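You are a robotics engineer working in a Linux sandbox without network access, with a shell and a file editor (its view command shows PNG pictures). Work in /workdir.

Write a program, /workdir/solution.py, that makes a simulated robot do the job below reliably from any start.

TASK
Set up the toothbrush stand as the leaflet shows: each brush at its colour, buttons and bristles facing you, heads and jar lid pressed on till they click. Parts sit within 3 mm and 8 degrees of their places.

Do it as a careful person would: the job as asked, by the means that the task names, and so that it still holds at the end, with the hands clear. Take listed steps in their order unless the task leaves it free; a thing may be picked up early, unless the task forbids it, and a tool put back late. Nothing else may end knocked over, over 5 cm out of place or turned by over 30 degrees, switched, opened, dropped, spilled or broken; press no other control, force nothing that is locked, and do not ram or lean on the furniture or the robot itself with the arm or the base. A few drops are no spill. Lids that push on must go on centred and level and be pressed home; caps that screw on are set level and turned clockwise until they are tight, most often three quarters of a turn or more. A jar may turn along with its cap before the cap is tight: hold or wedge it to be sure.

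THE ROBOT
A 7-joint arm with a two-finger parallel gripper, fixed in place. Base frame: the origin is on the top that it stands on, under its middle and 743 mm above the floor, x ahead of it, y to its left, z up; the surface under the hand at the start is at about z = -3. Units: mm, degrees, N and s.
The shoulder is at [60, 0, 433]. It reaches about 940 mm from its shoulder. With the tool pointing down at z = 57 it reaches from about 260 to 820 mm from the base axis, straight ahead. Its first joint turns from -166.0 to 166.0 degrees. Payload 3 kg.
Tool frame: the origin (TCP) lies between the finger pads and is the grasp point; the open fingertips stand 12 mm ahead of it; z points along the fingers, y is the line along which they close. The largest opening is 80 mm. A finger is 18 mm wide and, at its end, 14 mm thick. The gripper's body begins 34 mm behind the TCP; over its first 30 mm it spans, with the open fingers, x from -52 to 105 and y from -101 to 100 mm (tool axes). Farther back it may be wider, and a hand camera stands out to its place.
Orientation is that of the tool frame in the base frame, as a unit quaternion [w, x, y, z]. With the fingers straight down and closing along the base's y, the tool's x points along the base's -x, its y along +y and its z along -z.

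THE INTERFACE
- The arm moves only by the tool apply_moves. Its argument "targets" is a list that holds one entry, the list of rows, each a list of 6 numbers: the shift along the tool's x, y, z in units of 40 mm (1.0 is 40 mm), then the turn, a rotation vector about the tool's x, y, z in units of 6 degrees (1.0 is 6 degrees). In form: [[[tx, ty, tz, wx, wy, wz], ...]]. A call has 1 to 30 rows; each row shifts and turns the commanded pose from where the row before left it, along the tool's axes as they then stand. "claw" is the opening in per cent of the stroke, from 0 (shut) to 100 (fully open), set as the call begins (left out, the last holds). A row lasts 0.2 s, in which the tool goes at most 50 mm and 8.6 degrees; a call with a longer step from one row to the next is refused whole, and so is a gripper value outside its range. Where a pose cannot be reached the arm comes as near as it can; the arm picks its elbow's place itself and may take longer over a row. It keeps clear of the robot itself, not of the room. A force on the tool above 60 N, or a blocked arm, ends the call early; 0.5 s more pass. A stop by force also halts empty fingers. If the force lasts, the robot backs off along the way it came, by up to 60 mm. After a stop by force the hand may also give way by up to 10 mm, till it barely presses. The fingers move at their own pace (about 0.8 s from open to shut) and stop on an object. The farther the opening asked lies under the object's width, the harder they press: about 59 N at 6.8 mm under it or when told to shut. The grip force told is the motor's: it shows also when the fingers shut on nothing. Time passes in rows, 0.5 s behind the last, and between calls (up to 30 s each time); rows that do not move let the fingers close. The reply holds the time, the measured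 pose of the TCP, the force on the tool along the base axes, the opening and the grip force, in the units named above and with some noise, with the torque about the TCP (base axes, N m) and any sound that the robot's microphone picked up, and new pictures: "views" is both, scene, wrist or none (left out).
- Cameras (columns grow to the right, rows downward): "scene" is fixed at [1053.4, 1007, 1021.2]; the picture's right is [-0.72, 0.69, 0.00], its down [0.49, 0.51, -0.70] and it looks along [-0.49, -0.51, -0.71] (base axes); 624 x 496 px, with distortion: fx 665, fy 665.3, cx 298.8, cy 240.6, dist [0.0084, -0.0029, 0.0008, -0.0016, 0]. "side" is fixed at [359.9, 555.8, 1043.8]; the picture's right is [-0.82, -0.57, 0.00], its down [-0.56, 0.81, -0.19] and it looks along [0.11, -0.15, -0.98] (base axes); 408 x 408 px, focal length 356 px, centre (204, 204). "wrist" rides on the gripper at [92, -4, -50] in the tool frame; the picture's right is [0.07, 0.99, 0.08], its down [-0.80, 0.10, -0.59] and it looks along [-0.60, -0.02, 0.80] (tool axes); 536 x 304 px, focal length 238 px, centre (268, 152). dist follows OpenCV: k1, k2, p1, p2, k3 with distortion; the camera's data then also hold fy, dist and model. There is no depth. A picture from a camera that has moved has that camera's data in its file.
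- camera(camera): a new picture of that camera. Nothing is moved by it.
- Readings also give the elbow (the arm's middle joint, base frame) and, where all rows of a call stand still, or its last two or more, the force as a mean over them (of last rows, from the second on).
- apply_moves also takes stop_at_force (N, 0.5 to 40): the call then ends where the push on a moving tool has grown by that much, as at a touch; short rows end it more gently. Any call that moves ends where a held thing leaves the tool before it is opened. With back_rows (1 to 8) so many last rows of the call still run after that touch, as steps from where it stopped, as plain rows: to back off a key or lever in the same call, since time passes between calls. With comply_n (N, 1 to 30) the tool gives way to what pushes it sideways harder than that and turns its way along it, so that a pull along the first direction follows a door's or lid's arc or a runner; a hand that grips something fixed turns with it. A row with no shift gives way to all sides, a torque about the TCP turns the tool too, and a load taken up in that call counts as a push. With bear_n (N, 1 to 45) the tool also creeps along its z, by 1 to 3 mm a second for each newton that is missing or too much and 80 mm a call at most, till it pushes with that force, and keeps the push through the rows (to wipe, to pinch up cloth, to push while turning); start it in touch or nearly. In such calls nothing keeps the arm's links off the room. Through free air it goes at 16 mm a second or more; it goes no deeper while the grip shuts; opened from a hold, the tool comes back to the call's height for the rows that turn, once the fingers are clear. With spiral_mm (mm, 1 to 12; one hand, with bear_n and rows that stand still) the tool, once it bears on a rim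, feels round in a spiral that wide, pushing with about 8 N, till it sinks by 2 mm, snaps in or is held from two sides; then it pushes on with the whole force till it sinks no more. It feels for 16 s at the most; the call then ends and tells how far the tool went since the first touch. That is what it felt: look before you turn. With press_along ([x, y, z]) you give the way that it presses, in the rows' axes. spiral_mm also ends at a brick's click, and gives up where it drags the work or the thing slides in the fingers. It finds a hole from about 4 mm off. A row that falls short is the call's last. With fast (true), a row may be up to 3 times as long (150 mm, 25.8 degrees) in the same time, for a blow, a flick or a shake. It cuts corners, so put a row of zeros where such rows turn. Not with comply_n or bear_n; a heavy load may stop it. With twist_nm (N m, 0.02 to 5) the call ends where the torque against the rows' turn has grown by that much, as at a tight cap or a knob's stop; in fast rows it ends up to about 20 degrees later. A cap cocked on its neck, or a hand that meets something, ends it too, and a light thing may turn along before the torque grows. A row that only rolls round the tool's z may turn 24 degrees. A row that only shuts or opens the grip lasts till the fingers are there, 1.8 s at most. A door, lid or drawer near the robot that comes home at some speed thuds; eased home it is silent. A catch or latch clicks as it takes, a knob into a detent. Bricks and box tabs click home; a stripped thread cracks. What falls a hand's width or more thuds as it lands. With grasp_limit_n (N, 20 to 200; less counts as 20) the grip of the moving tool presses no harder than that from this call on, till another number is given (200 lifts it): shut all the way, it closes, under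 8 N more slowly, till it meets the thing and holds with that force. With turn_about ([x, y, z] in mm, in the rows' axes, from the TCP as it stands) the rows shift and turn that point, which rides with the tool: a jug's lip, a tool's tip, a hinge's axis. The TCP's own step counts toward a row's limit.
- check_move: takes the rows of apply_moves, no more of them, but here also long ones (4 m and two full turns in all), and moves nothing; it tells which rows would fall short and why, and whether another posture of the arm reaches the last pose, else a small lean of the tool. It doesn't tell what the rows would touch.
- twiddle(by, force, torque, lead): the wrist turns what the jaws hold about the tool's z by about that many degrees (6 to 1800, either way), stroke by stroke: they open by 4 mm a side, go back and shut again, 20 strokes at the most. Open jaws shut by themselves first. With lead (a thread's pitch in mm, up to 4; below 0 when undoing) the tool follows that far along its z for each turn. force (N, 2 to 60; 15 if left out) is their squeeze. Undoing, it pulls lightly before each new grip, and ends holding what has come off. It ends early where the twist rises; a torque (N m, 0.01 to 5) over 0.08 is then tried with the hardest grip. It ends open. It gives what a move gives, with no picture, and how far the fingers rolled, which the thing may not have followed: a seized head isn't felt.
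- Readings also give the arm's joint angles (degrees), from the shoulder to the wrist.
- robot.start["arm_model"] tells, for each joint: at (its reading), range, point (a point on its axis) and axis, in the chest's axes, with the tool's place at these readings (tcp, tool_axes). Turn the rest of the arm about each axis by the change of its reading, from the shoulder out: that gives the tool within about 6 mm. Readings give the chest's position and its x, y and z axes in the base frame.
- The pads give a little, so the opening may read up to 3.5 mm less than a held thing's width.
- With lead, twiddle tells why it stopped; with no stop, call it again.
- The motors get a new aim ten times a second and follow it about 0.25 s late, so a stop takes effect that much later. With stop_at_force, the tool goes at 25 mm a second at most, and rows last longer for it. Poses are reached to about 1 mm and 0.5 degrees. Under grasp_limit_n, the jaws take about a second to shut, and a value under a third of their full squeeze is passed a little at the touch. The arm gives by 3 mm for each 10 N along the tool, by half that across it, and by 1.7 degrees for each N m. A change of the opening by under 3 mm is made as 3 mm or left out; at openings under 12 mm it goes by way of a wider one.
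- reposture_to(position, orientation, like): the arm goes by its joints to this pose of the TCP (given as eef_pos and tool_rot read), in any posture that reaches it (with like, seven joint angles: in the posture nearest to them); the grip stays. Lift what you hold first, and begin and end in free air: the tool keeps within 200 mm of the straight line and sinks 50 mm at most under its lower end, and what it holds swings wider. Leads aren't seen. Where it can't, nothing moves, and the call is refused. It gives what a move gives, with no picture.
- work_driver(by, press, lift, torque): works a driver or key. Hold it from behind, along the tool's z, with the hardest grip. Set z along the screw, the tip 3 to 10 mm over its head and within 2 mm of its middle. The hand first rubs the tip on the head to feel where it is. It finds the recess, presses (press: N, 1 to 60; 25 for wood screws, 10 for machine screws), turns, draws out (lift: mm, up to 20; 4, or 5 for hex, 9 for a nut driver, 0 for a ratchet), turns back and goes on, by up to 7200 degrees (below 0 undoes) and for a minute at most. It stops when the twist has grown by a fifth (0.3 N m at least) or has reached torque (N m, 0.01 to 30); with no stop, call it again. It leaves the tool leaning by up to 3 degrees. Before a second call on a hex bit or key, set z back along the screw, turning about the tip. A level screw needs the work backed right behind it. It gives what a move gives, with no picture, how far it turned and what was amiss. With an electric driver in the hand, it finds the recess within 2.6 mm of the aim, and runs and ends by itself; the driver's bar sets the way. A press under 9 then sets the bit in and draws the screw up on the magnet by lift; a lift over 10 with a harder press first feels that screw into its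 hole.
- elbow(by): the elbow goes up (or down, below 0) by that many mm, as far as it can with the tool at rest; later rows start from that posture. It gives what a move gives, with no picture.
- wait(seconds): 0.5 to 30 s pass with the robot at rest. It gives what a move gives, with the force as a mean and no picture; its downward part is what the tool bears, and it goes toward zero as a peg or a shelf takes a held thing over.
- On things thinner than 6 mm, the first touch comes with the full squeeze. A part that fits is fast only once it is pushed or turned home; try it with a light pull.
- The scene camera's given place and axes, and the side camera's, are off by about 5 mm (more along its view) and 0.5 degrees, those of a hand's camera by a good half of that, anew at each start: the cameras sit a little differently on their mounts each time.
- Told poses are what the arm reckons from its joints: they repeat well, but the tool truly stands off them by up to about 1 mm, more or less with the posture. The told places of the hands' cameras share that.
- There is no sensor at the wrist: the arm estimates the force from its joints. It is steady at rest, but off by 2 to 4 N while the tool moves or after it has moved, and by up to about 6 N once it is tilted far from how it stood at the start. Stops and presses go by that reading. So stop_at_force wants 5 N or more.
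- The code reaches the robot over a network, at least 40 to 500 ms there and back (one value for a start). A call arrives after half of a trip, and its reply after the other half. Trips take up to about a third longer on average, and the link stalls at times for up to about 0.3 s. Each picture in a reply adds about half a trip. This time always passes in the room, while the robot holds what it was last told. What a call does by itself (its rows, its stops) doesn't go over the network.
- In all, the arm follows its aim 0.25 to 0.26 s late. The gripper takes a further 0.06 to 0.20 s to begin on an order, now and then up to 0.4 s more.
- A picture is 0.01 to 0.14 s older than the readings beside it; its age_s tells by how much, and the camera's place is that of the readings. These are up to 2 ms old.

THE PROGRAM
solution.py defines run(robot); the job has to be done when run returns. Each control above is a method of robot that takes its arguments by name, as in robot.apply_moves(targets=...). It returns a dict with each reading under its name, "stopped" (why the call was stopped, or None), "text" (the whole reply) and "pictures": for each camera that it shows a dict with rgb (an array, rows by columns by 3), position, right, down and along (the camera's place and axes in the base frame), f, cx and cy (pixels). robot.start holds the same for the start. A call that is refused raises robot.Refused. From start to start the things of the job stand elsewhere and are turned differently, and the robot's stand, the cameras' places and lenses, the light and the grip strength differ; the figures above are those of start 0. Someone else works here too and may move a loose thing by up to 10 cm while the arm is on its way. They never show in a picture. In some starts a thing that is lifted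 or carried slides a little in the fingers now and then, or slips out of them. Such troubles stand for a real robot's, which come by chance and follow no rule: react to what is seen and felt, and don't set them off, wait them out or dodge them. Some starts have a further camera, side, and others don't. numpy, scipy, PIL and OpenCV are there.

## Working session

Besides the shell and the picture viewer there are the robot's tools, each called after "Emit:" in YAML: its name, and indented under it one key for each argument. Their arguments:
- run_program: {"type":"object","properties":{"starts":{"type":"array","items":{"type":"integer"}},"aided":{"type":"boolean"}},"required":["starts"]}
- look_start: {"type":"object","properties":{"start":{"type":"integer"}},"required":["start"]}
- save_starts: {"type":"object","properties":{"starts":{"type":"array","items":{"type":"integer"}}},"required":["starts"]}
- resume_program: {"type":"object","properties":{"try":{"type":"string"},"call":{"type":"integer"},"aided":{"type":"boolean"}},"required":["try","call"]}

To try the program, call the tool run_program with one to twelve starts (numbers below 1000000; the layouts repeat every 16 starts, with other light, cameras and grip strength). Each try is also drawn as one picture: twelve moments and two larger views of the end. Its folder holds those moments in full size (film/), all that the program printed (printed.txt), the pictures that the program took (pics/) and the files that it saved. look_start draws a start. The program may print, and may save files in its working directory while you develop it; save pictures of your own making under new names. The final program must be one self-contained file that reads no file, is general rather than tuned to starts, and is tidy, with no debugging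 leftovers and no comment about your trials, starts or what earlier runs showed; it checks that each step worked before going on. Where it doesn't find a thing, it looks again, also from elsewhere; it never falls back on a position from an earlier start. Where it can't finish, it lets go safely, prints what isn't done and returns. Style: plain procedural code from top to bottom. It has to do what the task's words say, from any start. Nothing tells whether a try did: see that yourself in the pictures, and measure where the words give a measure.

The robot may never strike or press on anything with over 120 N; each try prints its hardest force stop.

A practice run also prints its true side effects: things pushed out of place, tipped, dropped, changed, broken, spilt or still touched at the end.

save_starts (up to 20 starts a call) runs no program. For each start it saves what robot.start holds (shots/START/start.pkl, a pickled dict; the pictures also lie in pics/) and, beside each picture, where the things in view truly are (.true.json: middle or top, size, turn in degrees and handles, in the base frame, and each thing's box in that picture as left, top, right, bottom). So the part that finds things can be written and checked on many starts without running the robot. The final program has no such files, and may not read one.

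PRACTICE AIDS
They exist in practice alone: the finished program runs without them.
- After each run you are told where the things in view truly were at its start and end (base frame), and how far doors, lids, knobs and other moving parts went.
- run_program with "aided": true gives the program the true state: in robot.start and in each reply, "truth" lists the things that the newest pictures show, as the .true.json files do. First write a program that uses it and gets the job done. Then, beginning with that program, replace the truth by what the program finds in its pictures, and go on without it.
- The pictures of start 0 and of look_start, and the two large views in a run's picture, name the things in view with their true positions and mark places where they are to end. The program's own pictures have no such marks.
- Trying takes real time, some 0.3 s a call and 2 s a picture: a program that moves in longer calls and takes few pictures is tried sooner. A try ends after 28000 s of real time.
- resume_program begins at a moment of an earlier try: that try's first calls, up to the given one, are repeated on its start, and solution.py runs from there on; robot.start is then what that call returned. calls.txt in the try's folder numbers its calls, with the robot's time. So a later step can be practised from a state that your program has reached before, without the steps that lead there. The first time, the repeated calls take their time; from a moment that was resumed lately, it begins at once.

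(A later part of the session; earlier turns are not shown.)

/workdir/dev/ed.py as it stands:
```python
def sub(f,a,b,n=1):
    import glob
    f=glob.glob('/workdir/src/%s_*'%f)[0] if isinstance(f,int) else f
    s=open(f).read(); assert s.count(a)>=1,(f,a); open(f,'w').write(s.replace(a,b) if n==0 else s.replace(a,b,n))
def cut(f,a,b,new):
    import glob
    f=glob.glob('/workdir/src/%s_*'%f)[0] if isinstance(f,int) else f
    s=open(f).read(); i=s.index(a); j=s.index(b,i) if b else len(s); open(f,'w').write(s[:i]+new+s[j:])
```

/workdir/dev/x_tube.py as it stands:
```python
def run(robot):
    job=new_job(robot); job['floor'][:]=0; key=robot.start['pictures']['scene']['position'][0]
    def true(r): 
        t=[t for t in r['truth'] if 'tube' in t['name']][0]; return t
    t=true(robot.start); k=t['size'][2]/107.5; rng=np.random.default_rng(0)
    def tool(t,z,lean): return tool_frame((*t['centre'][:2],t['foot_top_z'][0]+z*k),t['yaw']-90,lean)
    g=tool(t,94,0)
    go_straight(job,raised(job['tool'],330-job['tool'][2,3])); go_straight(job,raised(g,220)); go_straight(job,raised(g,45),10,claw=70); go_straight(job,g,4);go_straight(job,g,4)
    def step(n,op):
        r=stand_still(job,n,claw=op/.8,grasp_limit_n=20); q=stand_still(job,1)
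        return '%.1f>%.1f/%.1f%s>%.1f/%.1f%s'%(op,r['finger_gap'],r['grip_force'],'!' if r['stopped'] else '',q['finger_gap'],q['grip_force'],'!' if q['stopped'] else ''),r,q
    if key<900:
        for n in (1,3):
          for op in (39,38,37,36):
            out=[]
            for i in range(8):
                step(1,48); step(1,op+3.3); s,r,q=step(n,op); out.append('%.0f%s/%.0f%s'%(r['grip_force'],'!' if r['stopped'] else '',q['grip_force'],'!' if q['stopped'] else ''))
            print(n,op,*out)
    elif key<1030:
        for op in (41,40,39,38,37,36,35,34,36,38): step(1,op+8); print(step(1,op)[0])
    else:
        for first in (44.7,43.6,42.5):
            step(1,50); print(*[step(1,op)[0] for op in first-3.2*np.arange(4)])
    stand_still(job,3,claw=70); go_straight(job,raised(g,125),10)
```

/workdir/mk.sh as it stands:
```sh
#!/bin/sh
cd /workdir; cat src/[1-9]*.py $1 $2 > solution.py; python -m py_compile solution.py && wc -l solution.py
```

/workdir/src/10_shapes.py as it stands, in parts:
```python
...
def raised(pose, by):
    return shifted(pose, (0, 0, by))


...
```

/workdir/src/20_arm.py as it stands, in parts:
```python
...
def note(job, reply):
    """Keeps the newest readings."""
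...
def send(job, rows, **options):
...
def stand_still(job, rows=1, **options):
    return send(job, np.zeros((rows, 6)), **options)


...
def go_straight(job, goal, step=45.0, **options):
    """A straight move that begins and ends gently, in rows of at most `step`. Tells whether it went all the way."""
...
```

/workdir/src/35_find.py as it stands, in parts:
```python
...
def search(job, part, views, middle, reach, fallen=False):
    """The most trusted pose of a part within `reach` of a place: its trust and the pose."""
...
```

Emit:
run_program:
  starts: [71,7,55]
  aided: true

```text
start 71: the program ran to its end; ended at 62 s after 47 calls; force stops 0; side effects: brushes paste broken; picture: runs/025_start71/film.png
truly, at the start (base frame, mm): toothbrush stand middle [466.0, 294.0, 17.0], turned 121.0 degrees; white brush rail middle [267.0, 476.0, 16.0], turned 35.0 degrees; red toothbrush handle middle [568.0, 117.0, 75.0], turned -47.0 degrees; red toothbrush head middle [648.0, 105.0, 43.0], turned 94.0 degrees; yellow toothbrush handle middle [601.0, 74.0, 75.0], turned -69.0 degrees; yellow toothbrush head middle [734.0, 40.0, 43.0], turned 120.0 degrees; green toothbrush handle middle [668.0, -10.0, 75.0], turned 116.0 degrees; green toothbrush head middle [610.0, 151.0, 43.0], turned 123.0 degrees; blue toothbrush handle middle [635.0, 32.0, 75.0], turned -101.0 degrees; blue toothbrush head middle [689.0, 105.0, 43.0], turned 124.0 degrees; teal rinsing cup middle [167.0, 587.0, 43.0], turned -117.0 degrees; pink toothpaste tube middle [202.0, 525.0, 61.0], turned -113.0 degrees; orange sand timer middle [242.0, 628.0, 42.0], turned -166.0 degrees; white floss pick jar middle [251.0, 560.0, 28.0], turned -74.0 degrees; bamboo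 jar lid middle [289.0, 653.0, 16.0], turned -175.0 degrees; brush stand leaflet middle [319.0, 66.0, 132.0], turned 127.0 degrees
truly, at the end (base frame, mm): toothbrush stand middle [466.0, 294.0, 17.0], turned 121.0 degrees; white brush rail middle [267.0, 476.0, 16.0], turned 35.0 degrees; red toothbrush handle middle [568.0, 117.0, 75.0], turned -47.0 degrees; red toothbrush head middle [648.0, 105.0, 43.0], turned 94.0 degrees; yellow toothbrush handle middle [601.0, 74.0, 75.0], turned -69.0 degrees; yellow toothbrush head middle [734.0, 40.0, 43.0], turned 120.0 degrees; green toothbrush handle middle [668.0, -10.0, 75.0], turned 116.0 degrees; green toothbrush head middle [610.0, 151.0, 43.0], turned 123.0 degrees; blue toothbrush handle middle [635.0, 32.0, 75.0], turned -101.0 degrees; blue toothbrush head middle [689.0, 105.0, 43.0], turned 124.0 degrees; teal rinsing cup middle [167.0, 587.0, 43.0], turned -117.0 degrees; pink toothpaste tube middle [202.0, 525.0, 61.0], turned -113.0 degrees; orange sand timer middle [242.0, 628.0, 42.0], turned -166.0 degrees; white floss pick jar middle [251.0, 560.0, 28.0], turned -74.0 degrees; bamboo jar lid middle [289.0, 653.0, 16.0], turned -175.0 degrees; rinsing things board middle [244.0, 541.0, 4.0], turned 120.0 degrees
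41.0>41.0/0.0>41.0/0.1
40.0>40.3/0.7>40.3/0.9
39.0>38.4/2.4>38.1/1.8
38.0>37.2/2.3!>37.2/1.7
37.0>35.8/2.2!>37.0/0.4
36.0>35.4/1.0!>35.4/1.6
35.0>34.0/3.1>34.0/3.3
34.0>29.5/14.3!>33.9/0.7
36.0>35.8/0.0>35.8/0.0
38.0>37.9/0.0>37.9/0.2

start 7: the program ran to its end; ended at 61 s after 37 calls; force stops 0; side effects: brushes paste broken; picture: runs/025_start7/film.png
truly, at the start (base frame, mm): toothbrush stand middle [466.0, 294.0, 17.0], turned 121.0 degrees; white brush rail middle [267.0, 476.0, 16.0], turned 35.0 degrees; red toothbrush handle middle [568.0, 117.0, 75.0], turned -47.0 degrees; red toothbrush head middle [648.0, 106.0, 43.0], turned 94.0 degrees; yellow toothbrush handle middle [601.0, 75.0, 75.0], turned -69.0 degrees; yellow toothbrush head middle [734.0, 40.0, 43.0], turned 120.0 degrees; green toothbrush handle middle [668.0, -10.0, 75.0], turned 116.0 degrees; green toothbrush head middle [610.0, 152.0, 43.0], turned 123.0 degrees; blue toothbrush handle middle [635.0, 32.0, 75.0], turned -101.0 degrees; blue toothbrush head middle [689.0, 105.0, 43.0], turned 124.0 degrees; teal rinsing cup middle [167.0, 587.0, 43.0], turned -117.0 degrees; pink toothpaste tube middle [201.0, 525.0, 61.0], turned -113.0 degrees; orange sand timer middle [242.0, 629.0, 42.0], turned -166.0 degrees; white floss pick jar middle [250.0, 560.0, 28.0], turned -74.0 degrees; bamboo jar lid middle [289.0, 653.0, 16.0], turned -175.0 degrees; brush stand leaflet middle [319.0, 66.0, 132.0], turned 127.0 degrees
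truly, at the end (base frame, mm): toothbrush stand middle [466.0, 294.0, 17.0], turned 121.0 degrees; white brush rail middle [266.0, 476.0, 16.0], turned 35.0 degrees; red toothbrush handle middle [568.0, 117.0, 75.0], turned -47.0 degrees; red toothbrush head middle [648.0, 106.0, 43.0], turned 94.0 degrees; yellow toothbrush handle middle [601.0, 75.0, 75.0], turned -69.0 degrees; yellow toothbrush head middle [734.0, 40.0, 43.0], turned 120.0 degrees; green toothbrush handle middle [668.0, -10.0, 75.0], turned 116.0 degrees; green toothbrush head middle [610.0, 152.0, 43.0], turned 123.0 degrees; blue toothbrush handle middle [635.0, 32.0, 75.0], turned -101.0 degrees; blue toothbrush head middle [689.0, 105.0, 43.0], turned 124.0 degrees; teal rinsing cup middle [167.0, 587.0, 43.0], turned -117.0 degrees; pink toothpaste tube middle [200.0, 523.0, 61.0], turned -113.0 degrees; orange sand timer middle [242.0, 629.0, 42.0], turned -166.0 degrees; white floss pick jar middle [250.0, 560.0, 28.0], turned -74.0 degrees; bamboo jar lid middle [289.0, 653.0, 16.0], turned -175.0 degrees; rinsing things board middle [244.0, 541.0, 4.0], turned 120.0 degrees
44.7>45.8/0.1>45.8/0.0 41.5>42.0/0.0>42.0/0.0 38.3>38.1/1.6!>38.1/1.9 35.1>35.7/4.6>35.7/4.9
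43.6>44.4/0.0>44.4/0.0 40.4>40.6/0.6>40.6/0.2 37.2>35.3/2.5!>36.8/1.1 34.0>33.6/2.2!>33.6/2.8
42.5>42.0/0.1>42.0/0.0 39.3>39.2/0.1>39.2/0.0 36.1>36.0/0.6>36.0/0.4 32.9>32.5/4.5!>32.5/4.2

start 55: the program ran to its end; ended at 383 s after 391 calls; force stops 0; side effects: none; picture: runs/025_start55/film.png
truly, at the start (base frame, mm): toothbrush stand middle [466.0, 294.0, 17.0], turned 121.0 degrees; white brush rail middle [267.0, 476.0, 16.0], turned 35.0 degrees; red toothbrush handle middle [568.0, 117.0, 75.0], turned -47.0 degrees; red toothbrush head middle [648.0, 105.0, 43.0], turned 94.0 degrees; yellow toothbrush handle middle [601.0, 74.0, 75.0], turned -69.0 degrees; yellow toothbrush head middle [734.0, 40.0, 43.0], turned 120.0 degrees; green toothbrush handle middle [668.0, -10.0, 75.0], turned 116.0 degrees; green toothbrush head middle [610.0, 151.0, 43.0], turned 123.0 degrees; blue toothbrush handle middle [635.0, 32.0, 75.0], turned -101.0 degrees; blue toothbrush head middle [689.0, 105.0, 43.0], turned 124.0 degrees; teal rinsing cup middle [167.0, 587.0, 43.0], turned -117.0 degrees; pink toothpaste tube middle [202.0, 525.0, 61.0], turned -113.0 degrees; orange sand timer middle [242.0, 628.0, 42.0], turned -166.0 degrees; white floss pick jar middle [251.0, 560.0, 28.0], turned -74.0 degrees; bamboo jar lid middle [289.0, 653.0, 16.0], turned -175.0 degrees; toothbrush board middle [640.0, 71.0, 9.0], turned 128.0 degrees
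truly, at the end (base frame, mm): toothbrush stand middle [466.0, 294.0, 17.0], turned 121.0 degrees; white brush rail middle [267.0, 477.0, 16.0], turned 35.0 degrees; red toothbrush handle middle [568.0, 117.0, 75.0], turned -47.0 degrees; red toothbrush head middle [648.0, 105.0, 43.0], turned 94.0 degrees; yellow toothbrush handle middle [601.0, 74.0, 75.0], turned -69.0 degrees; yellow toothbrush head middle [734.0, 40.0, 43.0], turned 120.0 degrees; green toothbrush handle middle [668.0, -10.0, 75.0], turned 116.0 degrees; green toothbrush head middle [610.0, 151.0, 43.0], turned 123.0 degrees; blue toothbrush handle middle [635.0, 32.0, 75.0], turned -101.0 degrees; blue toothbrush head middle [689.0, 105.0, 43.0], turned 124.0 degrees; teal rinsing cup middle [167.0, 587.0, 43.0], turned -117.0 degrees; pink toothpaste tube middle [199.0, 520.0, 61.0], turned -113.0 degrees; orange sand timer middle [242.0, 629.0, 42.0], turned -166.0 degrees; white floss pick jar middle [251.0, 560.0, 28.0], turned -74.0 degrees; bamboo jar lid middle [289.0, 653.0, 16.0], turned -175.0 degrees; rinsing things board middle [244.0, 541.0, 4.0], turned 120.0 degrees
1 39 1/2 2/2 0/2 3!/3 2/2 2/2 17/2 0/2
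1 38 19!/19 18!/18 3/3 3/3 2/3 3/3 3/3 2/3
1 37 5/4 5/4 5/4 5/5 4/4 4/4 5/5 4/4
1 36 5/5 6/6 5/6 6/6 6/6 5/6 5/6 7/7
3 39 2/2 2/2 2/2 2/2 2/2 3!/3 2/2 2/2
3 38 3/3 3/2 3/2 3/3 3/4 3/2 3/3 3/3
3 37 4/5 4/5 4/4 5/5 4/4 5/4 4/5 5/4
3 36 6/6 6/6 6/5 5/6 5/5 6/5 6/5 6/6
```

```bash
cd /workdir && python - <<'EOF'
exec(open('dev/ed.py').read())
f='dev/x_tube.py'
cut(f,'    def step(','    stand_still(job,3,claw=70); go_straight(job,raised(g,125)','''    sg=[1]
    def step(op):
        sg[0]*=-1; c=job['reply']['clock']
        r=send(job,[[0,0,sg[0]*0.01,0,0,0]],claw=op/.8,grasp_limit_n=20); q=note(job,robot.wait(seconds=0.6))
        return '%.1f>%.1f/%.1f%s%s'%(op,q['finger_gap'],q['grip_force'],'!' if r['stopped'] else '','?' if q['stopped'] else ''),r,q,r['clock']-c
    for first in (44.7,43.6,42.5,44.2,43.1,45.2,44.7,43.6,42.5,44.2):
        step(first+3.2); out=[]
        for op in first-3.2*np.arange(5):
            s,r,q,dt=step(op); out.append(s)
            if q['grip_force']>2.5: break
        print(*out[1:],round(dt,2))
''')
EOF
./mk.sh dev/x_tube.py
```

```text
2003 solution.py
```

Emit:
run_program:
  starts: [71,7]
  aided: true

```text
start 71: the program ran to its end; ended at 180 s after 127 calls; force stops 0; side effects: brushes paste broken; picture: runs/026_start71/film.png
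truly, at the start (base frame, mm): toothbrush stand middle [466.0, 294.0, 17.0], turned 121.0 degrees; white brush rail middle [267.0, 476.0, 16.0], turned 35.0 degrees; red toothbrush handle middle [568.0, 117.0, 75.0], turned -47.0 degrees; red toothbrush head middle [648.0, 105.0, 43.0], turned 94.0 degrees; yellow toothbrush handle middle [601.0, 74.0, 75.0], turned -69.0 degrees; yellow toothbrush head middle [734.0, 40.0, 43.0], turned 120.0 degrees; green toothbrush handle middle [668.0, -10.0, 75.0], turned 116.0 degrees; green toothbrush head middle [610.0, 151.0, 43.0], turned 123.0 degrees; blue toothbrush handle middle [635.0, 32.0, 75.0], turned -101.0 degrees; blue toothbrush head middle [689.0, 105.0, 43.0], turned 124.0 degrees; teal rinsing cup middle [167.0, 587.0, 43.0], turned -117.0 degrees; pink toothpaste tube middle [202.0, 525.0, 61.0], turned -113.0 degrees; orange sand timer middle [242.0, 628.0, 42.0], turned -166.0 degrees; white floss pick jar middle [251.0, 560.0, 28.0], turned -74.0 degrees; bamboo jar lid middle [289.0, 653.0, 16.0], turned -175.0 degrees; brush stand leaflet middle [319.0, 66.0, 132.0], turned 127.0 degrees
truly, at the end (base frame, mm): toothbrush stand middle [466.0, 294.0, 17.0], turned 121.0 degrees; white brush rail middle [267.0, 476.0, 16.0], turned 35.0 degrees; red toothbrush handle middle [568.0, 117.0, 75.0], turned -47.0 degrees; red toothbrush head middle [648.0, 105.0, 43.0], turned 94.0 degrees; yellow toothbrush handle middle [601.0, 74.0, 75.0], turned -69.0 degrees; yellow toothbrush head middle [734.0, 40.0, 43.0], turned 120.0 degrees; green toothbrush handle middle [668.0, -10.0, 75.0], turned 116.0 degrees; green toothbrush head middle [610.0, 151.0, 43.0], turned 123.0 degrees; blue toothbrush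 handle middle [635.0, 32.0, 75.0], turned -101.0 degrees; blue toothbrush head middle [689.0, 105.0, 43.0], turned 124.0 degrees; teal rinsing cup middle [167.0, 587.0, 43.0], turned -117.0 degrees; pink toothpaste tube middle [204.0, 530.0, 60.0], turned -113.0 degrees; orange sand timer middle [242.0, 628.0, 42.0], turned -166.0 degrees; white floss pick jar middle [251.0, 560.0, 28.0], turned -74.0 degrees; bamboo jar lid middle [289.0, 653.0, 16.0], turned -175.0 degrees; rinsing things board middle [244.0, 541.0, 4.0], turned 120.0 degrees
41.5>42.0/0.1 38.3>38.4/1.0! 35.1>35.6/1.9! 31.9>32.1/1.1! 1.4
40.4>40.0/0.0 37.2>37.1/0.0 34.0>34.2/0.0 30.8>30.7/2.3! 1.5
39.3>39.8/0.0 36.1>35.7/0.0 32.9>32.9/0.3 29.7>30.0/0.8! 1.4
41.0>41.0/0.1 37.8>37.9/0.1 34.6>35.1/0.1 31.4>31.2/0.1 1.4
39.9>40.2/0.0 36.7>36.3/0.1 33.5>33.2/0.0 30.3>29.1/1.2 1.4
42.0>42.1/0.1 38.8>39.1/0.0 35.6>36.1/0.2 32.4>32.1/0.2 1.4
41.5>41.2/0.0 38.3>38.1/0.1 35.1>35.1/0.1 31.9>32.1/0.1 1.4
40.4>40.2/0.0 37.2>37.2/0.1 34.0>34.2/0.2 30.8>29.1/1.5 1.4
39.3>39.1/0.0 36.1>36.1/0.1 32.9>33.0/0.0 29.7>29.0/2.4! 1.4
41.0>41.0/0.0 37.8>37.9/0.0 34.6>35.1/0.0 31.4>31.2/0.4 1.4

start 7: the program ran to its end; ended at 172 s after 111 calls; force stops 0; side effects: brushes paste broken; picture: runs/026_start7/film.png
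truly, at the start (base frame, mm): toothbrush stand middle [466.0, 294.0, 17.0], turned 121.0 degrees; white brush rail middle [267.0, 476.0, 16.0], turned 35.0 degrees; red toothbrush handle middle [568.0, 117.0, 75.0], turned -47.0 degrees; red toothbrush head middle [648.0, 106.0, 43.0], turned 94.0 degrees; yellow toothbrush handle middle [601.0, 75.0, 75.0], turned -69.0 degrees; yellow toothbrush head middle [734.0, 40.0, 43.0], turned 120.0 degrees; green toothbrush handle middle [668.0, -10.0, 75.0], turned 116.0 degrees; green toothbrush head middle [610.0, 152.0, 43.0], turned 123.0 degrees; blue toothbrush handle middle [635.0, 32.0, 75.0], turned -101.0 degrees; blue toothbrush head middle [689.0, 105.0, 43.0], turned 124.0 degrees; teal rinsing cup middle [167.0, 587.0, 43.0], turned -117.0 degrees; pink toothpaste tube middle [201.0, 525.0, 61.0], turned -113.0 degrees; orange sand timer middle [242.0, 629.0, 42.0], turned -166.0 degrees; white floss pick jar middle [250.0, 560.0, 28.0], turned -74.0 degrees; bamboo jar lid middle [289.0, 653.0, 16.0], turned -175.0 degrees; brush stand leaflet middle [319.0, 66.0, 132.0], turned 127.0 degrees
truly, at the end (base frame, mm): toothbrush stand middle [466.0, 294.0, 17.0], turned 121.0 degrees; white brush rail middle [267.0, 477.0, 16.0], turned 35.0 degrees; red toothbrush handle middle [568.0, 117.0, 75.0], turned -47.0 degrees; red toothbrush head middle [648.0, 106.0, 43.0], turned 94.0 degrees; yellow toothbrush handle middle [601.0, 75.0, 75.0], turned -69.0 degrees; yellow toothbrush head middle [734.0, 40.0, 43.0], turned 120.0 degrees; green toothbrush handle middle [668.0, -10.0, 75.0], turned 116.0 degrees; green toothbrush head middle [610.0, 152.0, 43.0], turned 123.0 degrees; blue toothbrush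 handle middle [635.0, 32.0, 75.0], turned -101.0 degrees; blue toothbrush head middle [689.0, 105.0, 43.0], turned 124.0 degrees; teal rinsing cup middle [167.0, 587.0, 43.0], turned -117.0 degrees; pink toothpaste tube middle [197.0, 518.0, 60.0], turned -119.0 degrees; orange sand timer middle [242.0, 629.0, 42.0], turned -166.0 degrees; white floss pick jar middle [250.0, 560.0, 28.0], turned -74.0 degrees; bamboo jar lid middle [289.0, 653.0, 16.0], turned -175.0 degrees; rinsing things board middle [244.0, 541.0, 4.0], turned 120.0 degrees
41.5>42.0/0.0 38.3>38.1/0.9! 35.1>35.7/4.0 1.8
40.4>40.6/0.0 37.2>36.4/3.2! 1.3
39.3>37.8/1.2 36.1>35.7/3.6! 1.3
41.0>40.9/0.0 37.8>37.8/2.0! 34.6>35.3/5.1 1.3
39.9>40.9/0.0 36.7>36.8/3.0! 1.5
42.0>41.6/0.1 38.8>38.8/1.0 35.6>36.0/0.2! 32.4>32.2/1.8! 1.5
41.5>41.3/0.0 38.3>38.1/0.0 35.1>35.3/0.1 31.9>31.8/2.2! 1.6
40.4>39.9/0.2 37.2>37.1/0.1 34.0>33.9/0.1 30.8>30.8/0.1! 1.4
39.3>38.8/0.1 36.1>36.0/0.2 32.9>32.9/0.0 29.7>28.0/2.0 1.6
41.0>40.9/0.1 37.8>38.1/0.0 34.6>33.9/0.0 31.4>31.1/0.1 1.1
```

```bash
cd /workdir && python - <<'EOF'
exec(open('dev/ed.py').read())
f='dev/x_tube.py'
cut(f,'    sg=[1]','    stand_still(job,3,claw=70); go_straight(job,raised(g,125)','''    sg=[1]
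    def step(op):
        c=job['reply']['clock']
        if key<1030: r=send(job,[[0,0,-0.04,0,0,0]],claw=op/.8,grasp_limit_n=20)
        else: r=send(job,np.zeros((3,6)),claw=op/.8)
        q=note(job,robot.wait(seconds=0.6))
        return '%.1f>%.1f/%.1f%s>%.1f/%.1f%s'%(op,r['finger_gap'],r['grip_force'],'!' if r['stopped'] else '',q['finger_gap'],q['grip_force'],'?' if q['stopped'] else ''),r,q,r['clock']-c
    for first in (44.7,43.6,42.5,44.2,43.1,45.2,44.7,43.6):
        step(first+3.2); out=[]; go_straight(job,raised(g,-5),4)
        for op in first-3.2*np.arange(5):
            s,r,q,dt=step(op); out.append(s)
            if q['grip_force']>2.5: break
        print(*out[-2:],round(dt,2))
''')
EOF
./mk.sh dev/x_tube.py
```

```text
2005 solution.py
```

Emit:
run_program:
  starts: [71,7]
  aided: true

```text
start 71: the program ran to its end; ended at 153 s after 105 calls; force stops 0; side effects: brushes paste broken; picture: runs/027_start71/film.png
truly, at the start (base frame, mm): toothbrush stand middle [466.0, 294.0, 17.0], turned 121.0 degrees; white brush rail middle [267.0, 476.0, 16.0], turned 35.0 degrees; red toothbrush handle middle [568.0, 117.0, 75.0], turned -47.0 degrees; red toothbrush head middle [648.0, 105.0, 43.0], turned 94.0 degrees; yellow toothbrush handle middle [601.0, 74.0, 75.0], turned -69.0 degrees; yellow toothbrush head middle [734.0, 40.0, 43.0], turned 120.0 degrees; green toothbrush handle middle [668.0, -10.0, 75.0], turned 116.0 degrees; green toothbrush head middle [610.0, 151.0, 43.0], turned 123.0 degrees; blue toothbrush handle middle [635.0, 32.0, 75.0], turned -101.0 degrees; blue toothbrush head middle [689.0, 105.0, 43.0], turned 124.0 degrees; teal rinsing cup middle [167.0, 587.0, 43.0], turned -117.0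 degrees; pink toothpaste tube middle [202.0, 525.0, 61.0], turned -113.0 degrees; orange sand timer middle [242.0, 628.0, 42.0], turned -166.0 degrees; white floss pick jar middle [251.0, 560.0, 28.0], turned -74.0 degrees; bamboo jar lid middle [289.0, 653.0, 16.0], turned -175.0 degrees; brush stand leaflet middle [319.0, 66.0, 132.0], turned 127.0 degrees
truly, at the end (base frame, mm): toothbrush stand middle [466.0, 294.0, 17.0], turned 121.0 degrees; white brush rail middle [267.0, 476.0, 16.0], turned 35.0 degrees; red toothbrush handle middle [568.0, 117.0, 75.0], turned -47.0 degrees; red toothbrush head middle [648.0, 105.0, 43.0], turned 94.0 degrees; yellow toothbrush handle middle [601.0, 74.0, 75.0], turned -69.0 degrees; yellow toothbrush head middle [734.0, 40.0, 43.0], turned 120.0 degrees; green toothbrush handle middle [668.0, -10.0, 75.0], turned 116.0 degrees; green toothbrush head middle [610.0, 151.0, 43.0], turned 123.0 degrees; blue toothbrush handle middle [635.0, 32.0, 75.0], turned -101.0 degrees; blue toothbrush head middle [689.0, 105.0, 43.0], turned 124.0 degrees; teal rinsing cup middle [167.0, 587.0, 43.0], turned -117.0 degrees; pink toothpaste tube middle [201.0, 523.0, 61.0], turned -113.0 degrees; orange sand timer middle [242.0, 628.0, 42.0], turned -166.0 degrees; white floss pick jar middle [281.0, 562.0, 28.0], turned -73.0 degrees; bamboo jar lid middle [289.0, 653.0, 16.0], turned -175.0 degrees; rinsing things board middle [244.0, 541.0, 4.0], turned 120.0 degrees
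38.3>38.4/1.3!>38.4/1.0 35.1>35.0/6.9!>35.0/6.5 1.2
40.4>40.0/0.2>40.0/0.1 37.2>36.3/2.9!>36.3/3.4 1.1
32.9>28.8/14.8!>32.9/0.9 29.7>26.9/17.2!>29.7/0.9 1.1
34.6>34.9/0.1>34.9/0.1 31.4>31.8/0.1>31.8/0.1 1.4
33.5>33.7/0.1>33.7/0.0 30.3>30.4/0.2>30.7/0.7 1.4
35.6>35.7/0.0>35.7/0.2 32.4>32.8/0.0>32.8/0.0 1.4
35.1>34.7/0.1>34.7/0.0 31.9>31.6/0.3>31.6/0.3 1.4
34.0>33.7/0.1>33.7/0.1 30.8>30.9/0.6>30.9/0.6 1.4

start 7: the program ran to its end; ended at 146 s after 93 calls; force stops 0; side effects: none; picture: runs/027_start7/film.png
truly, at the start (base frame, mm): toothbrush stand middle [466.0, 294.0, 17.0], turned 121.0 degrees; white brush rail middle [267.0, 476.0, 16.0], turned 35.0 degrees; red toothbrush handle middle [568.0, 117.0, 75.0], turned -47.0 degrees; red toothbrush head middle [648.0, 106.0, 43.0], turned 94.0 degrees; yellow toothbrush handle middle [601.0, 75.0, 75.0], turned -69.0 degrees; yellow toothbrush head middle [734.0, 40.0, 43.0], turned 120.0 degrees; green toothbrush handle middle [668.0, -10.0, 75.0], turned 116.0 degrees; green toothbrush head middle [610.0, 152.0, 43.0], turned 123.0 degrees; blue toothbrush handle middle [635.0, 32.0, 75.0], turned -101.0 degrees; blue toothbrush head middle [689.0, 105.0, 43.0], turned 124.0 degrees; teal rinsing cup middle [167.0, 587.0, 43.0], turned -117.0 degrees; pink toothpaste tube middle [201.0, 525.0, 61.0], turned -113.0 degrees; orange sand timer middle [242.0, 629.0, 42.0], turned -166.0 degrees; white floss pick jar middle [250.0, 560.0, 28.0], turned -74.0 degrees; bamboo jar lid middle [289.0, 653.0, 16.0], turned -175.0 degrees; brush stand leaflet middle [319.0, 66.0, 132.0], turned 127.0 degrees
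truly, at the end (base frame, mm): toothbrush stand middle [466.0, 294.0, 17.0], turned 121.0 degrees; white brush rail middle [266.0, 476.0, 16.0], turned 35.0 degrees; red toothbrush handle middle [568.0, 117.0, 75.0], turned -47.0 degrees; red toothbrush head middle [648.0, 106.0, 43.0], turned 94.0 degrees; yellow toothbrush handle middle [601.0, 75.0, 75.0], turned -69.0 degrees; yellow toothbrush head middle [734.0, 40.0, 43.0], turned 120.0 degrees; green toothbrush handle middle [668.0, -10.0, 75.0], turned 116.0 degrees; green toothbrush head middle [610.0, 152.0, 43.0], turned 123.0 degrees; blue toothbrush handle middle [635.0, 32.0, 75.0], turned -101.0 degrees; blue toothbrush head middle [689.0, 105.0, 43.0], turned 124.0 degrees; teal rinsing cup middle [167.0, 587.0, 43.0], turned -117.0 degrees; pink toothpaste tube middle [201.0, 525.0, 61.0], turned -113.0 degrees; orange sand timer middle [242.0, 629.0, 42.0], turned -166.0 degrees; white floss pick jar middle [250.0, 560.0, 28.0], turned -74.0 degrees; bamboo jar lid middle [289.0, 653.0, 16.0], turned -175.0 degrees; rinsing things board middle [244.0, 541.0, 4.0], turned 120.0 degrees
38.3>38.1/0.9>38.1/0.9 35.1>35.3/3.7!>35.3/3.7 1.5
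37.2>36.8/1.7!>36.8/1.4 34.0>34.3/5.9>34.3/5.6 1.4
39.3>39.5/0.9>39.5/0.9 36.1>35.3/3.1!>35.3/3.3 1.2
37.8>37.8/1.1!>37.8/0.9 34.6>35.0/5.0>35.0/4.5 1.6
36.7>36.0/2.1!>36.0/2.5 33.5>34.3/5.2>34.3/4.7 2.2
38.8>38.5/0.3>38.5/0.7 35.6>35.3/3.1!>35.3/3.2 1.3
38.3>38.5/0.9>38.5/0.7 35.1>34.6/4.5!>34.6/4.2 1.3
37.2>36.4/1.7>36.4/2.1 34.0>34.6/4.1>34.6/4.3 1.7
```

```bash
cd /workdir && python - <<'EOF'
exec(open('dev/ed.py').read())
f='dev/x_tube.py'
cut(f,'    sg=[1]','    stand_still(job,3,claw=70); go_straight(job,raised(g,125)','''    stand_still(job,1,claw=70,grasp_limit_n=20)
    def step(op):
        r=send(job,np.zeros((3,6)),claw=op/.8,grasp_limit_n=200); q=stand_still(job,1)
        return '%.1f>%.1f/%.1f%s/%.1f'%(op,r['finger_gap'],r['grip_force'],'!' if r['stopped'] else '',q['grip_force']),q['grip_force']
    def grip(op,goal,n=3):
        step(op); out=[]; f=0
        while f<goal and op>22:
            if f>1.2: step(op+3.3); op-=1.3
            else: op-=3.2
            s,f=step(op); out.append(s)
        print(*out[-n:])
    for first in (47.9,46.8,45.7,47.4,46.3): grip(first,4)
    step(50); g=tool(t,56,52); go_straight(job,tool(t,94,52),4); go_straight(job,g,4)
    for first in (40,38.9,37.8,39.5): grip(first,4)
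    if key>1030: grip(38,13,9)
''')
EOF
./mk.sh dev/x_tube.py
```

```text
2007 solution.py
```

Emit:
run_program:
  starts: [71,7]
  aided: true

```text
start 71: the program ran to its end; ended at 178 s after 144 calls; force stops 0; side effects: brushes paste broken; picture: runs/028_start71/film.png
truly, at the start (base frame, mm): toothbrush stand middle [466.0, 294.0, 17.0], turned 121.0 degrees; white brush rail middle [267.0, 476.0, 16.0], turned 35.0 degrees; red toothbrush handle middle [568.0, 117.0, 75.0], turned -47.0 degrees; red toothbrush head middle [648.0, 105.0, 43.0], turned 94.0 degrees; yellow toothbrush handle middle [601.0, 74.0, 75.0], turned -69.0 degrees; yellow toothbrush head middle [734.0, 40.0, 43.0], turned 120.0 degrees; green toothbrush handle middle [668.0, -10.0, 75.0], turned 116.0 degrees; green toothbrush head middle [610.0, 151.0, 43.0], turned 123.0 degrees; blue toothbrush handle middle [635.0, 32.0, 75.0], turned -101.0 degrees; blue toothbrush head middle [689.0, 105.0, 43.0], turned 124.0 degrees; teal rinsing cup middle [167.0, 587.0, 43.0], turned -117.0 degrees; pink toothpaste tube middle [202.0, 525.0, 61.0], turned -113.0 degrees; orange sand timer middle [242.0, 628.0, 42.0], turned -166.0 degrees; white floss pick jar middle [251.0, 560.0, 28.0], turned -74.0 degrees; bamboo jar lid middle [289.0, 653.0, 16.0], turned -175.0 degrees; brush stand leaflet middle [319.0, 66.0, 132.0], turned 127.0 degrees
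truly, at the end (base frame, mm): toothbrush stand middle [466.0, 294.0, 17.0], turned 121.0 degrees; white brush rail middle [267.0, 476.0, 16.0], turned 35.0 degrees; red toothbrush handle middle [568.0, 117.0, 75.0], turned -47.0 degrees; red toothbrush head middle [648.0, 105.0, 43.0], turned 94.0 degrees; yellow toothbrush handle middle [601.0, 74.0, 75.0], turned -69.0 degrees; yellow toothbrush head middle [734.0, 40.0, 43.0], turned 120.0 degrees; green toothbrush handle middle [668.0, -10.0, 75.0], turned 116.0 degrees; green toothbrush head middle [610.0, 151.0, 43.0], turned 123.0 degrees; blue toothbrush handle middle [635.0, 32.0, 75.0], turned -101.0 degrees; blue toothbrush head middle [689.0, 105.0, 43.0], turned 124.0 degrees; teal rinsing cup middle [167.0, 587.0, 43.0], turned -117.0 degrees; pink toothpaste tube middle [202.0, 526.0, 61.0], turned -112.0 degrees; orange sand timer middle [242.0, 628.0, 42.0], turned -166.0 degrees; white floss pick jar middle [251.0, 560.0, 28.0], turned -74.0 degrees; bamboo jar lid middle [289.0, 653.0, 16.0], turned -175.0 degrees; rinsing things board middle [244.0, 541.0, 4.0], turned 120.0 degrees
37.0>36.4/3.5!/3.6 35.7>30.9/12.7!/0.9 32.5>32.1/4.7/4.2
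37.2>37.0/0.1/0.0 34.0>33.6/2.5!/1.8 32.7>32.1/3.8!/4.2
32.9>28.7/14.5!/0.2 29.7>26.3/16.8!/0.6 26.5>23.9/18.8!/17.6
31.4>31.5/0.1/0.0 28.2>28.6/0.0/0.0 25.0>22.5/19.6!/18.2
30.3>30.2/0.0/0.1 27.1>27.3/0.2/0.0 23.9>23.7/7.7/19.3
27.2>27.6/0.1/0.0 24.0>23.7/0.1/0.0 20.8>21.1/1.1/0.7
26.1>26.0/0.0/0.0 22.9>23.1/0.2/0.1 19.7>17.6/20.6!/20.2
28.2>28.6/0.1/0.1 25.0>24.5/0.1/0.0 21.8>21.7/0.3/0.7
26.7>26.7/0.1/0.0 23.5>23.7/0.0/0.1 20.3>18.8/5.2!/4.9

start 7: the program ran to its end; ended at 254 s after 186 calls; force stops 0; side effects: brushes paste broken; picture: runs/028_start7/film.png
truly, at the start (base frame, mm): toothbrush stand middle [466.0, 294.0, 17.0], turned 121.0 degrees; white brush rail middle [267.0, 476.0, 16.0], turned 35.0 degrees; red toothbrush handle middle [568.0, 117.0, 75.0], turned -47.0 degrees; red toothbrush head middle [648.0, 106.0, 43.0], turned 94.0 degrees; yellow toothbrush handle middle [601.0, 75.0, 75.0], turned -69.0 degrees; yellow toothbrush head middle [734.0, 40.0, 43.0], turned 120.0 degrees; green toothbrush handle middle [668.0, -10.0, 75.0], turned 116.0 degrees; green toothbrush head middle [610.0, 152.0, 43.0], turned 123.0 degrees; blue toothbrush handle middle [635.0, 32.0, 75.0], turned -101.0 degrees; blue toothbrush head middle [689.0, 105.0, 43.0], turned 124.0 degrees; teal rinsing cup middle [167.0, 587.0, 43.0], turned -117.0 degrees; pink toothpaste tube middle [201.0, 525.0, 61.0], turned -113.0 degrees; orange sand timer middle [242.0, 629.0, 42.0], turned -166.0 degrees; white floss pick jar middle [250.0, 560.0, 28.0], turned -74.0 degrees; bamboo jar lid middle [289.0, 653.0, 16.0], turned -175.0 degrees; brush stand leaflet middle [319.0, 66.0, 132.0], turned 127.0 degrees
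truly, at the end (base frame, mm): toothbrush stand middle [466.0, 294.0, 17.0], turned 121.0 degrees; white brush rail middle [266.0, 476.0, 16.0], turned 35.0 degrees; red toothbrush handle middle [568.0, 117.0, 75.0], turned -47.0 degrees; red toothbrush head middle [648.0, 106.0, 43.0], turned 94.0 degrees; yellow toothbrush handle middle [601.0, 75.0, 75.0], turned -69.0 degrees; yellow toothbrush head middle [734.0, 40.0, 43.0], turned 120.0 degrees; green toothbrush handle middle [668.0, -10.0, 75.0], turned 116.0 degrees; green toothbrush head middle [610.0, 152.0, 43.0], turned 123.0 degrees; blue toothbrush handle middle [635.0, 32.0, 75.0], turned -101.0 degrees; blue toothbrush head middle [689.0, 105.0, 43.0], turned 124.0 degrees; teal rinsing cup middle [167.0, 587.0, 43.0], turned -117.0 degrees; pink toothpaste tube middle [205.0, 534.0, 60.0], turned -109.0 degrees; orange sand timer middle [242.0, 629.0, 42.0], turned -166.0 degrees; white floss pick jar middle [250.0, 560.0, 28.0], turned -74.0 degrees; bamboo jar lid middle [289.0, 653.0, 16.0], turned -175.0 degrees; rinsing things board middle [244.0, 541.0, 4.0], turned 120.0 degrees
33.8>33.6/1.8!/2.1 32.5>33.2/2.8/2.3 31.2>31.1/3.5!/4.1
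26.9>27.3/3.3!/2.8 25.6>21.7/21.9!/0.0 22.4>22.4/5.6!/5.3
26.5>26.6/0.0/0.0 23.3>23.4/2.7/2.2 22.0>18.9/23.8!/0.9
28.2>28.3/0.1/0.1 25.0>25.2/0.2/0.2 21.8>21.3/1.0/1.0
27.1>27.6/0.1/0.1 23.9>23.4/0.0/0.0 20.7>21.0/1.4/1.3
27.2>26.9/0.0/0.0 24.0>23.8/0.1/0.1 20.8>21.0/0.1/0.1
26.1>25.9/0.0/0.0 22.9>22.8/0.0/0.1 19.7>19.9/0.2/0.2
28.2>28.0/0.0/0.2 25.0>24.8/0.1/0.1 21.8>22.0/0.1/0.1
26.7>26.9/0.0/0.1 23.5>24.1/0.1/0.1 20.3>19.9/0.6/0.6
34.8>35.0/0.2/0.0 31.6>31.8/0.0/0.1 28.4>28.0/0.1/0.1 25.2>25.2/0.0/0.0 22.0>22.0/0.0/0.1
```

```bash
cd /workdir && python - <<'EOF'
exec(open('dev/ed.py').read())
f='dev/x_tube.py'
cut(f,'    stand_still(job,1,claw=70,grasp','    stand_still(job,3,claw=70); go_straight(job,raised(g,125)','''    def step(op):
        r=send(job,np.zeros((3,6)),claw=op/.8,grasp_limit_n=20)
        return '%.1f/%.1f%s'%(op,r['grip_force'],'!' if r['stopped'] else ''),r['grip_force']
    out=[]
    for i in range(24):
        op=42.6*k+rng.uniform(-1,0); f=0
        for j in range(6):
            step(op+3.3); s,f=step(op); op-=0.8
            if f>2: break
        out.append(s)
        if f>9 or j==5: break
    print(42.6*k,*out)
''')
EOF
./mk.sh dev/x_tube.py
```

```text
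2004 solution.py
```

Emit:
run_program:
  starts: [71,7,4]
  aided: true

```text
start 71: the program ran to its end; ended at 46 s after 27 calls; force stops 0; side effects: none; picture: runs/029_start71/film.png
truly, at the start (base frame, mm): toothbrush stand middle [466.0, 294.0, 17.0], turned 121.0 degrees; white brush rail middle [267.0, 476.0, 16.0], turned 35.0 degrees; red toothbrush handle middle [568.0, 117.0, 75.0], turned -47.0 degrees; red toothbrush head middle [648.0, 105.0, 43.0], turned 94.0 degrees; yellow toothbrush handle middle [601.0, 74.0, 75.0], turned -69.0 degrees; yellow toothbrush head middle [734.0, 40.0, 43.0], turned 120.0 degrees; green toothbrush handle middle [668.0, -10.0, 75.0], turned 116.0 degrees; green toothbrush head middle [610.0, 151.0, 43.0], turned 123.0 degrees; blue toothbrush handle middle [635.0, 32.0, 75.0], turned -101.0 degrees; blue toothbrush head middle [689.0, 105.0, 43.0], turned 124.0 degrees; teal rinsing cup middle [167.0, 587.0, 43.0], turned -117.0 degrees; pink toothpaste tube middle [202.0, 525.0, 61.0], turned -113.0 degrees; orange sand timer middle [242.0, 628.0, 42.0], turned -166.0 degrees; white floss pick jar middle [251.0, 560.0, 28.0], turned -74.0 degrees; bamboo jar lid middle [289.0, 653.0, 16.0], turned -175.0 degrees; brush stand leaflet middle [319.0, 66.0, 132.0], turned 127.0 degrees
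truly, at the end (base frame, mm): toothbrush stand middle [466.0, 294.0, 17.0], turned 121.0 degrees; white brush rail middle [267.0, 476.0, 16.0], turned 35.0 degrees; red toothbrush handle middle [568.0, 117.0, 75.0], turned -47.0 degrees; red toothbrush head middle [648.0, 105.0, 43.0], turned 94.0 degrees; yellow toothbrush handle middle [601.0, 74.0, 75.0], turned -69.0 degrees; yellow toothbrush head middle [734.0, 40.0, 43.0], turned 120.0 degrees; green toothbrush handle middle [668.0, -10.0, 75.0], turned 116.0 degrees; green toothbrush head middle [610.0, 151.0, 43.0], turned 123.0 degrees; blue toothbrush handle middle [635.0, 32.0, 75.0], turned -101.0 degrees; blue toothbrush head middle [689.0, 105.0, 43.0], turned 124.0 degrees; teal rinsing cup middle [167.0, 587.0, 43.0], turned -117.0 degrees; pink toothpaste tube middle [201.0, 525.0, 61.0], turned -113.0 degrees; orange sand timer middle [242.0, 628.0, 42.0], turned -166.0 degrees; white floss pick jar middle [251.0, 560.0, 28.0], turned -74.0 degrees; bamboo jar lid middle [289.0, 653.0, 16.0], turned -175.0 degrees; rinsing things board middle [244.0, 541.0, 4.0], turned 120.0 degrees
41.21302325581395 37.6/2.5! 37.3/12.4!

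start 7: the program ran to its end; ended at 39 s after 19 calls; force stops 0; side effects: none; picture: runs/029_start7/film.png
truly, at the start (base frame, mm): toothbrush stand middle [466.0, 294.0, 17.0], turned 121.0 degrees; white brush rail middle [267.0, 476.0, 16.0], turned 35.0 degrees; red toothbrush handle middle [568.0, 117.0, 75.0], turned -47.0 degrees; red toothbrush head middle [648.0, 106.0, 43.0], turned 94.0 degrees; yellow toothbrush handle middle [601.0, 75.0, 75.0], turned -69.0 degrees; yellow toothbrush head middle [734.0, 40.0, 43.0], turned 120.0 degrees; green toothbrush handle middle [668.0, -10.0, 75.0], turned 116.0 degrees; green toothbrush head middle [610.0, 152.0, 43.0], turned 123.0 degrees; blue toothbrush handle middle [635.0, 32.0, 75.0], turned -101.0 degrees; blue toothbrush head middle [689.0, 105.0, 43.0], turned 124.0 degrees; teal rinsing cup middle [167.0, 587.0, 43.0], turned -117.0 degrees; pink toothpaste tube middle [201.0, 525.0, 61.0], turned -113.0 degrees; orange sand timer middle [242.0, 629.0, 42.0], turned -166.0 degrees; white floss pick jar middle [250.0, 560.0, 28.0], turned -74.0 degrees; bamboo jar lid middle [289.0, 653.0, 16.0], turned -175.0 degrees; brush stand leaflet middle [319.0, 66.0, 132.0], turned 127.0 degrees
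truly, at the end (base frame, mm): toothbrush stand middle [466.0, 294.0, 17.0], turned 121.0 degrees; white brush rail middle [267.0, 476.0, 16.0], turned 35.0 degrees; red toothbrush handle middle [568.0, 117.0, 75.0], turned -47.0 degrees; red toothbrush head middle [648.0, 106.0, 43.0], turned 94.0 degrees; yellow toothbrush handle middle [601.0, 75.0, 75.0], turned -69.0 degrees; yellow toothbrush head middle [734.0, 40.0, 43.0], turned 120.0 degrees; green toothbrush handle middle [668.0, -10.0, 75.0], turned 116.0 degrees; green toothbrush head middle [610.0, 152.0, 43.0], turned 123.0 degrees; blue toothbrush handle middle [635.0, 32.0, 75.0], turned -101.0 degrees; blue toothbrush head middle [689.0, 105.0, 43.0], turned 124.0 degrees; teal rinsing cup middle [167.0, 587.0, 43.0], turned -117.0 degrees; pink toothpaste tube middle [201.0, 525.0, 61.0], turned -113.0 degrees; orange sand timer middle [242.0, 629.0, 42.0], turned -166.0 degrees; white floss pick jar middle [250.0, 560.0, 28.0], turned -74.0 degrees; bamboo jar lid middle [289.0, 653.0, 16.0], turned -175.0 degrees; rinsing things board middle [244.0, 541.0, 4.0], turned 120.0 degrees
41.21302325581395 36.8/2.6!

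start 4: the program ran to its end; ended at 34 s after 19 calls; force stops 0; side effects: none; picture: runs/029_start4/film.png
truly, at the start (base frame, mm): toothbrush stand middle [329.0, 354.0, 13.0], turned 134.0 degrees; white brush rail middle [265.0, 626.0, 12.0], turned 61.0 degrees; red toothbrush handle middle [591.0, 89.0, 70.0], turned 124.0 degrees; red toothbrush head middle [686.0, 101.0, 39.0], turned 162.0 degrees; yellow toothbrush handle middle [558.0, 132.0, 70.0], turned 21.0 degrees; yellow toothbrush head middle [619.0, 163.0, 39.0], turned 125.0 degrees; green toothbrush handle middle [624.0, 45.0, 70.0], turned 29.0 degrees; green toothbrush head middle [627.0, 113.0, 39.0], turned 131.0 degrees; blue toothbrush handle middle [525.0, 176.0, 70.0], turned -177.0 degrees; blue toothbrush head middle [589.0, 209.0, 39.0], turned 120.0 degrees; teal rinsing cup middle [109.0, 639.0, 39.0], turned 73.0 degrees; pink toothpaste tube middle [193.0, 604.0, 57.0], turned -146.0 degrees; orange sand timer middle [144.0, 705.0, 38.0], turned -34.0 degrees; white floss pick jar middle [221.0, 701.0, 24.0], turned 173.0 degrees; bamboo jar lid middle [177.0, 752.0, 12.0], turned 141.0 degrees; toothbrush board middle [597.0, 128.0, 4.0], turned 127.0 degrees
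truly, at the end (base frame, mm): toothbrush stand middle [329.0, 354.0, 13.0], turned 134.0 degrees; white brush rail middle [265.0, 626.0, 12.0], turned 61.0 degrees; red toothbrush handle middle [591.0, 89.0, 70.0], turned 124.0 degrees; red toothbrush head middle [686.0, 101.0, 39.0], turned 162.0 degrees; yellow toothbrush handle middle [558.0, 132.0, 70.0], turned 21.0 degrees; yellow toothbrush head middle [619.0, 163.0, 39.0], turned 125.0 degrees; green toothbrush handle middle [624.0, 45.0, 70.0], turned 29.0 degrees; green toothbrush head middle [627.0, 113.0, 39.0], turned 131.0 degrees; blue toothbrush handle middle [525.0, 176.0, 70.0], turned -177.0 degrees; blue toothbrush head middle [589.0, 209.0, 39.0], turned 120.0 degrees; teal rinsing cup middle [109.0, 639.0, 39.0], turned 73.0 degrees; pink toothpaste tube middle [193.0, 603.0, 57.0], turned -146.0 degrees; orange sand timer middle [144.0, 705.0, 38.0], turned -34.0 degrees; white floss pick jar middle [221.0, 701.0, 24.0], turned 173.0 degrees; bamboo jar lid middle [177.0, 752.0, 12.0], turned 141.0 degrees; rinsing things board middle [203.0, 661.0, -1.0], turned 151.0 degrees
41.609302325581396 37.2/2.4!
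```

```bash
cd /workdir && cat > dev/t_tube.py <<'EOF'
import glob,re,numpy as np
D=[]
for f in sorted(glob.glob('runs/0[012]*/log.txt')):
    L=open(f).read().split('\n')
    for i,l in enumerate(L):
        m=re.search(r' pick_up tube T\[\S+ \S+ (9\d\.\d) ',l)
        if m:
            W=42.6*float(m[1])/94; j=i
            while j<len(L)-1 and '/pick_up' not in L[j] and '!!' not in L[j]: j+=1
            for x in L[i:j]:
                q=re.search(r'claw=([\d.]+) grasp.*gap([\d.]+) g(\d+)( stopped)?',x)
                if q: D.append((W-float(q[1])*.8,int(q[3]),bool(q[4])))
for a in np.arange(0,7,.5): print(a,*['%d%s'%(f,'!'*s) for d,f,s in D if a<=d<a+.5])
EOF
python dev/t_tube.py
```

```text
0.0 0 0 0 1
0.5 3 1 0 4 1
1.0 2 2
1.5 12! 49! 3 1 0 2
2.0 1 17! 1 2 1! 4! 0 1 18! 7! 6 2
2.5 5! 5 3 4 4! 8 7 6 8 3 6 7 6! 8 2
3.0 2! 5 7!
3.5 6 4 10! 3
4.0
4.5 7 6
5.0 4! 6! 2 5! 9
5.5 4 4 13!
6.0
6.5 7!
```

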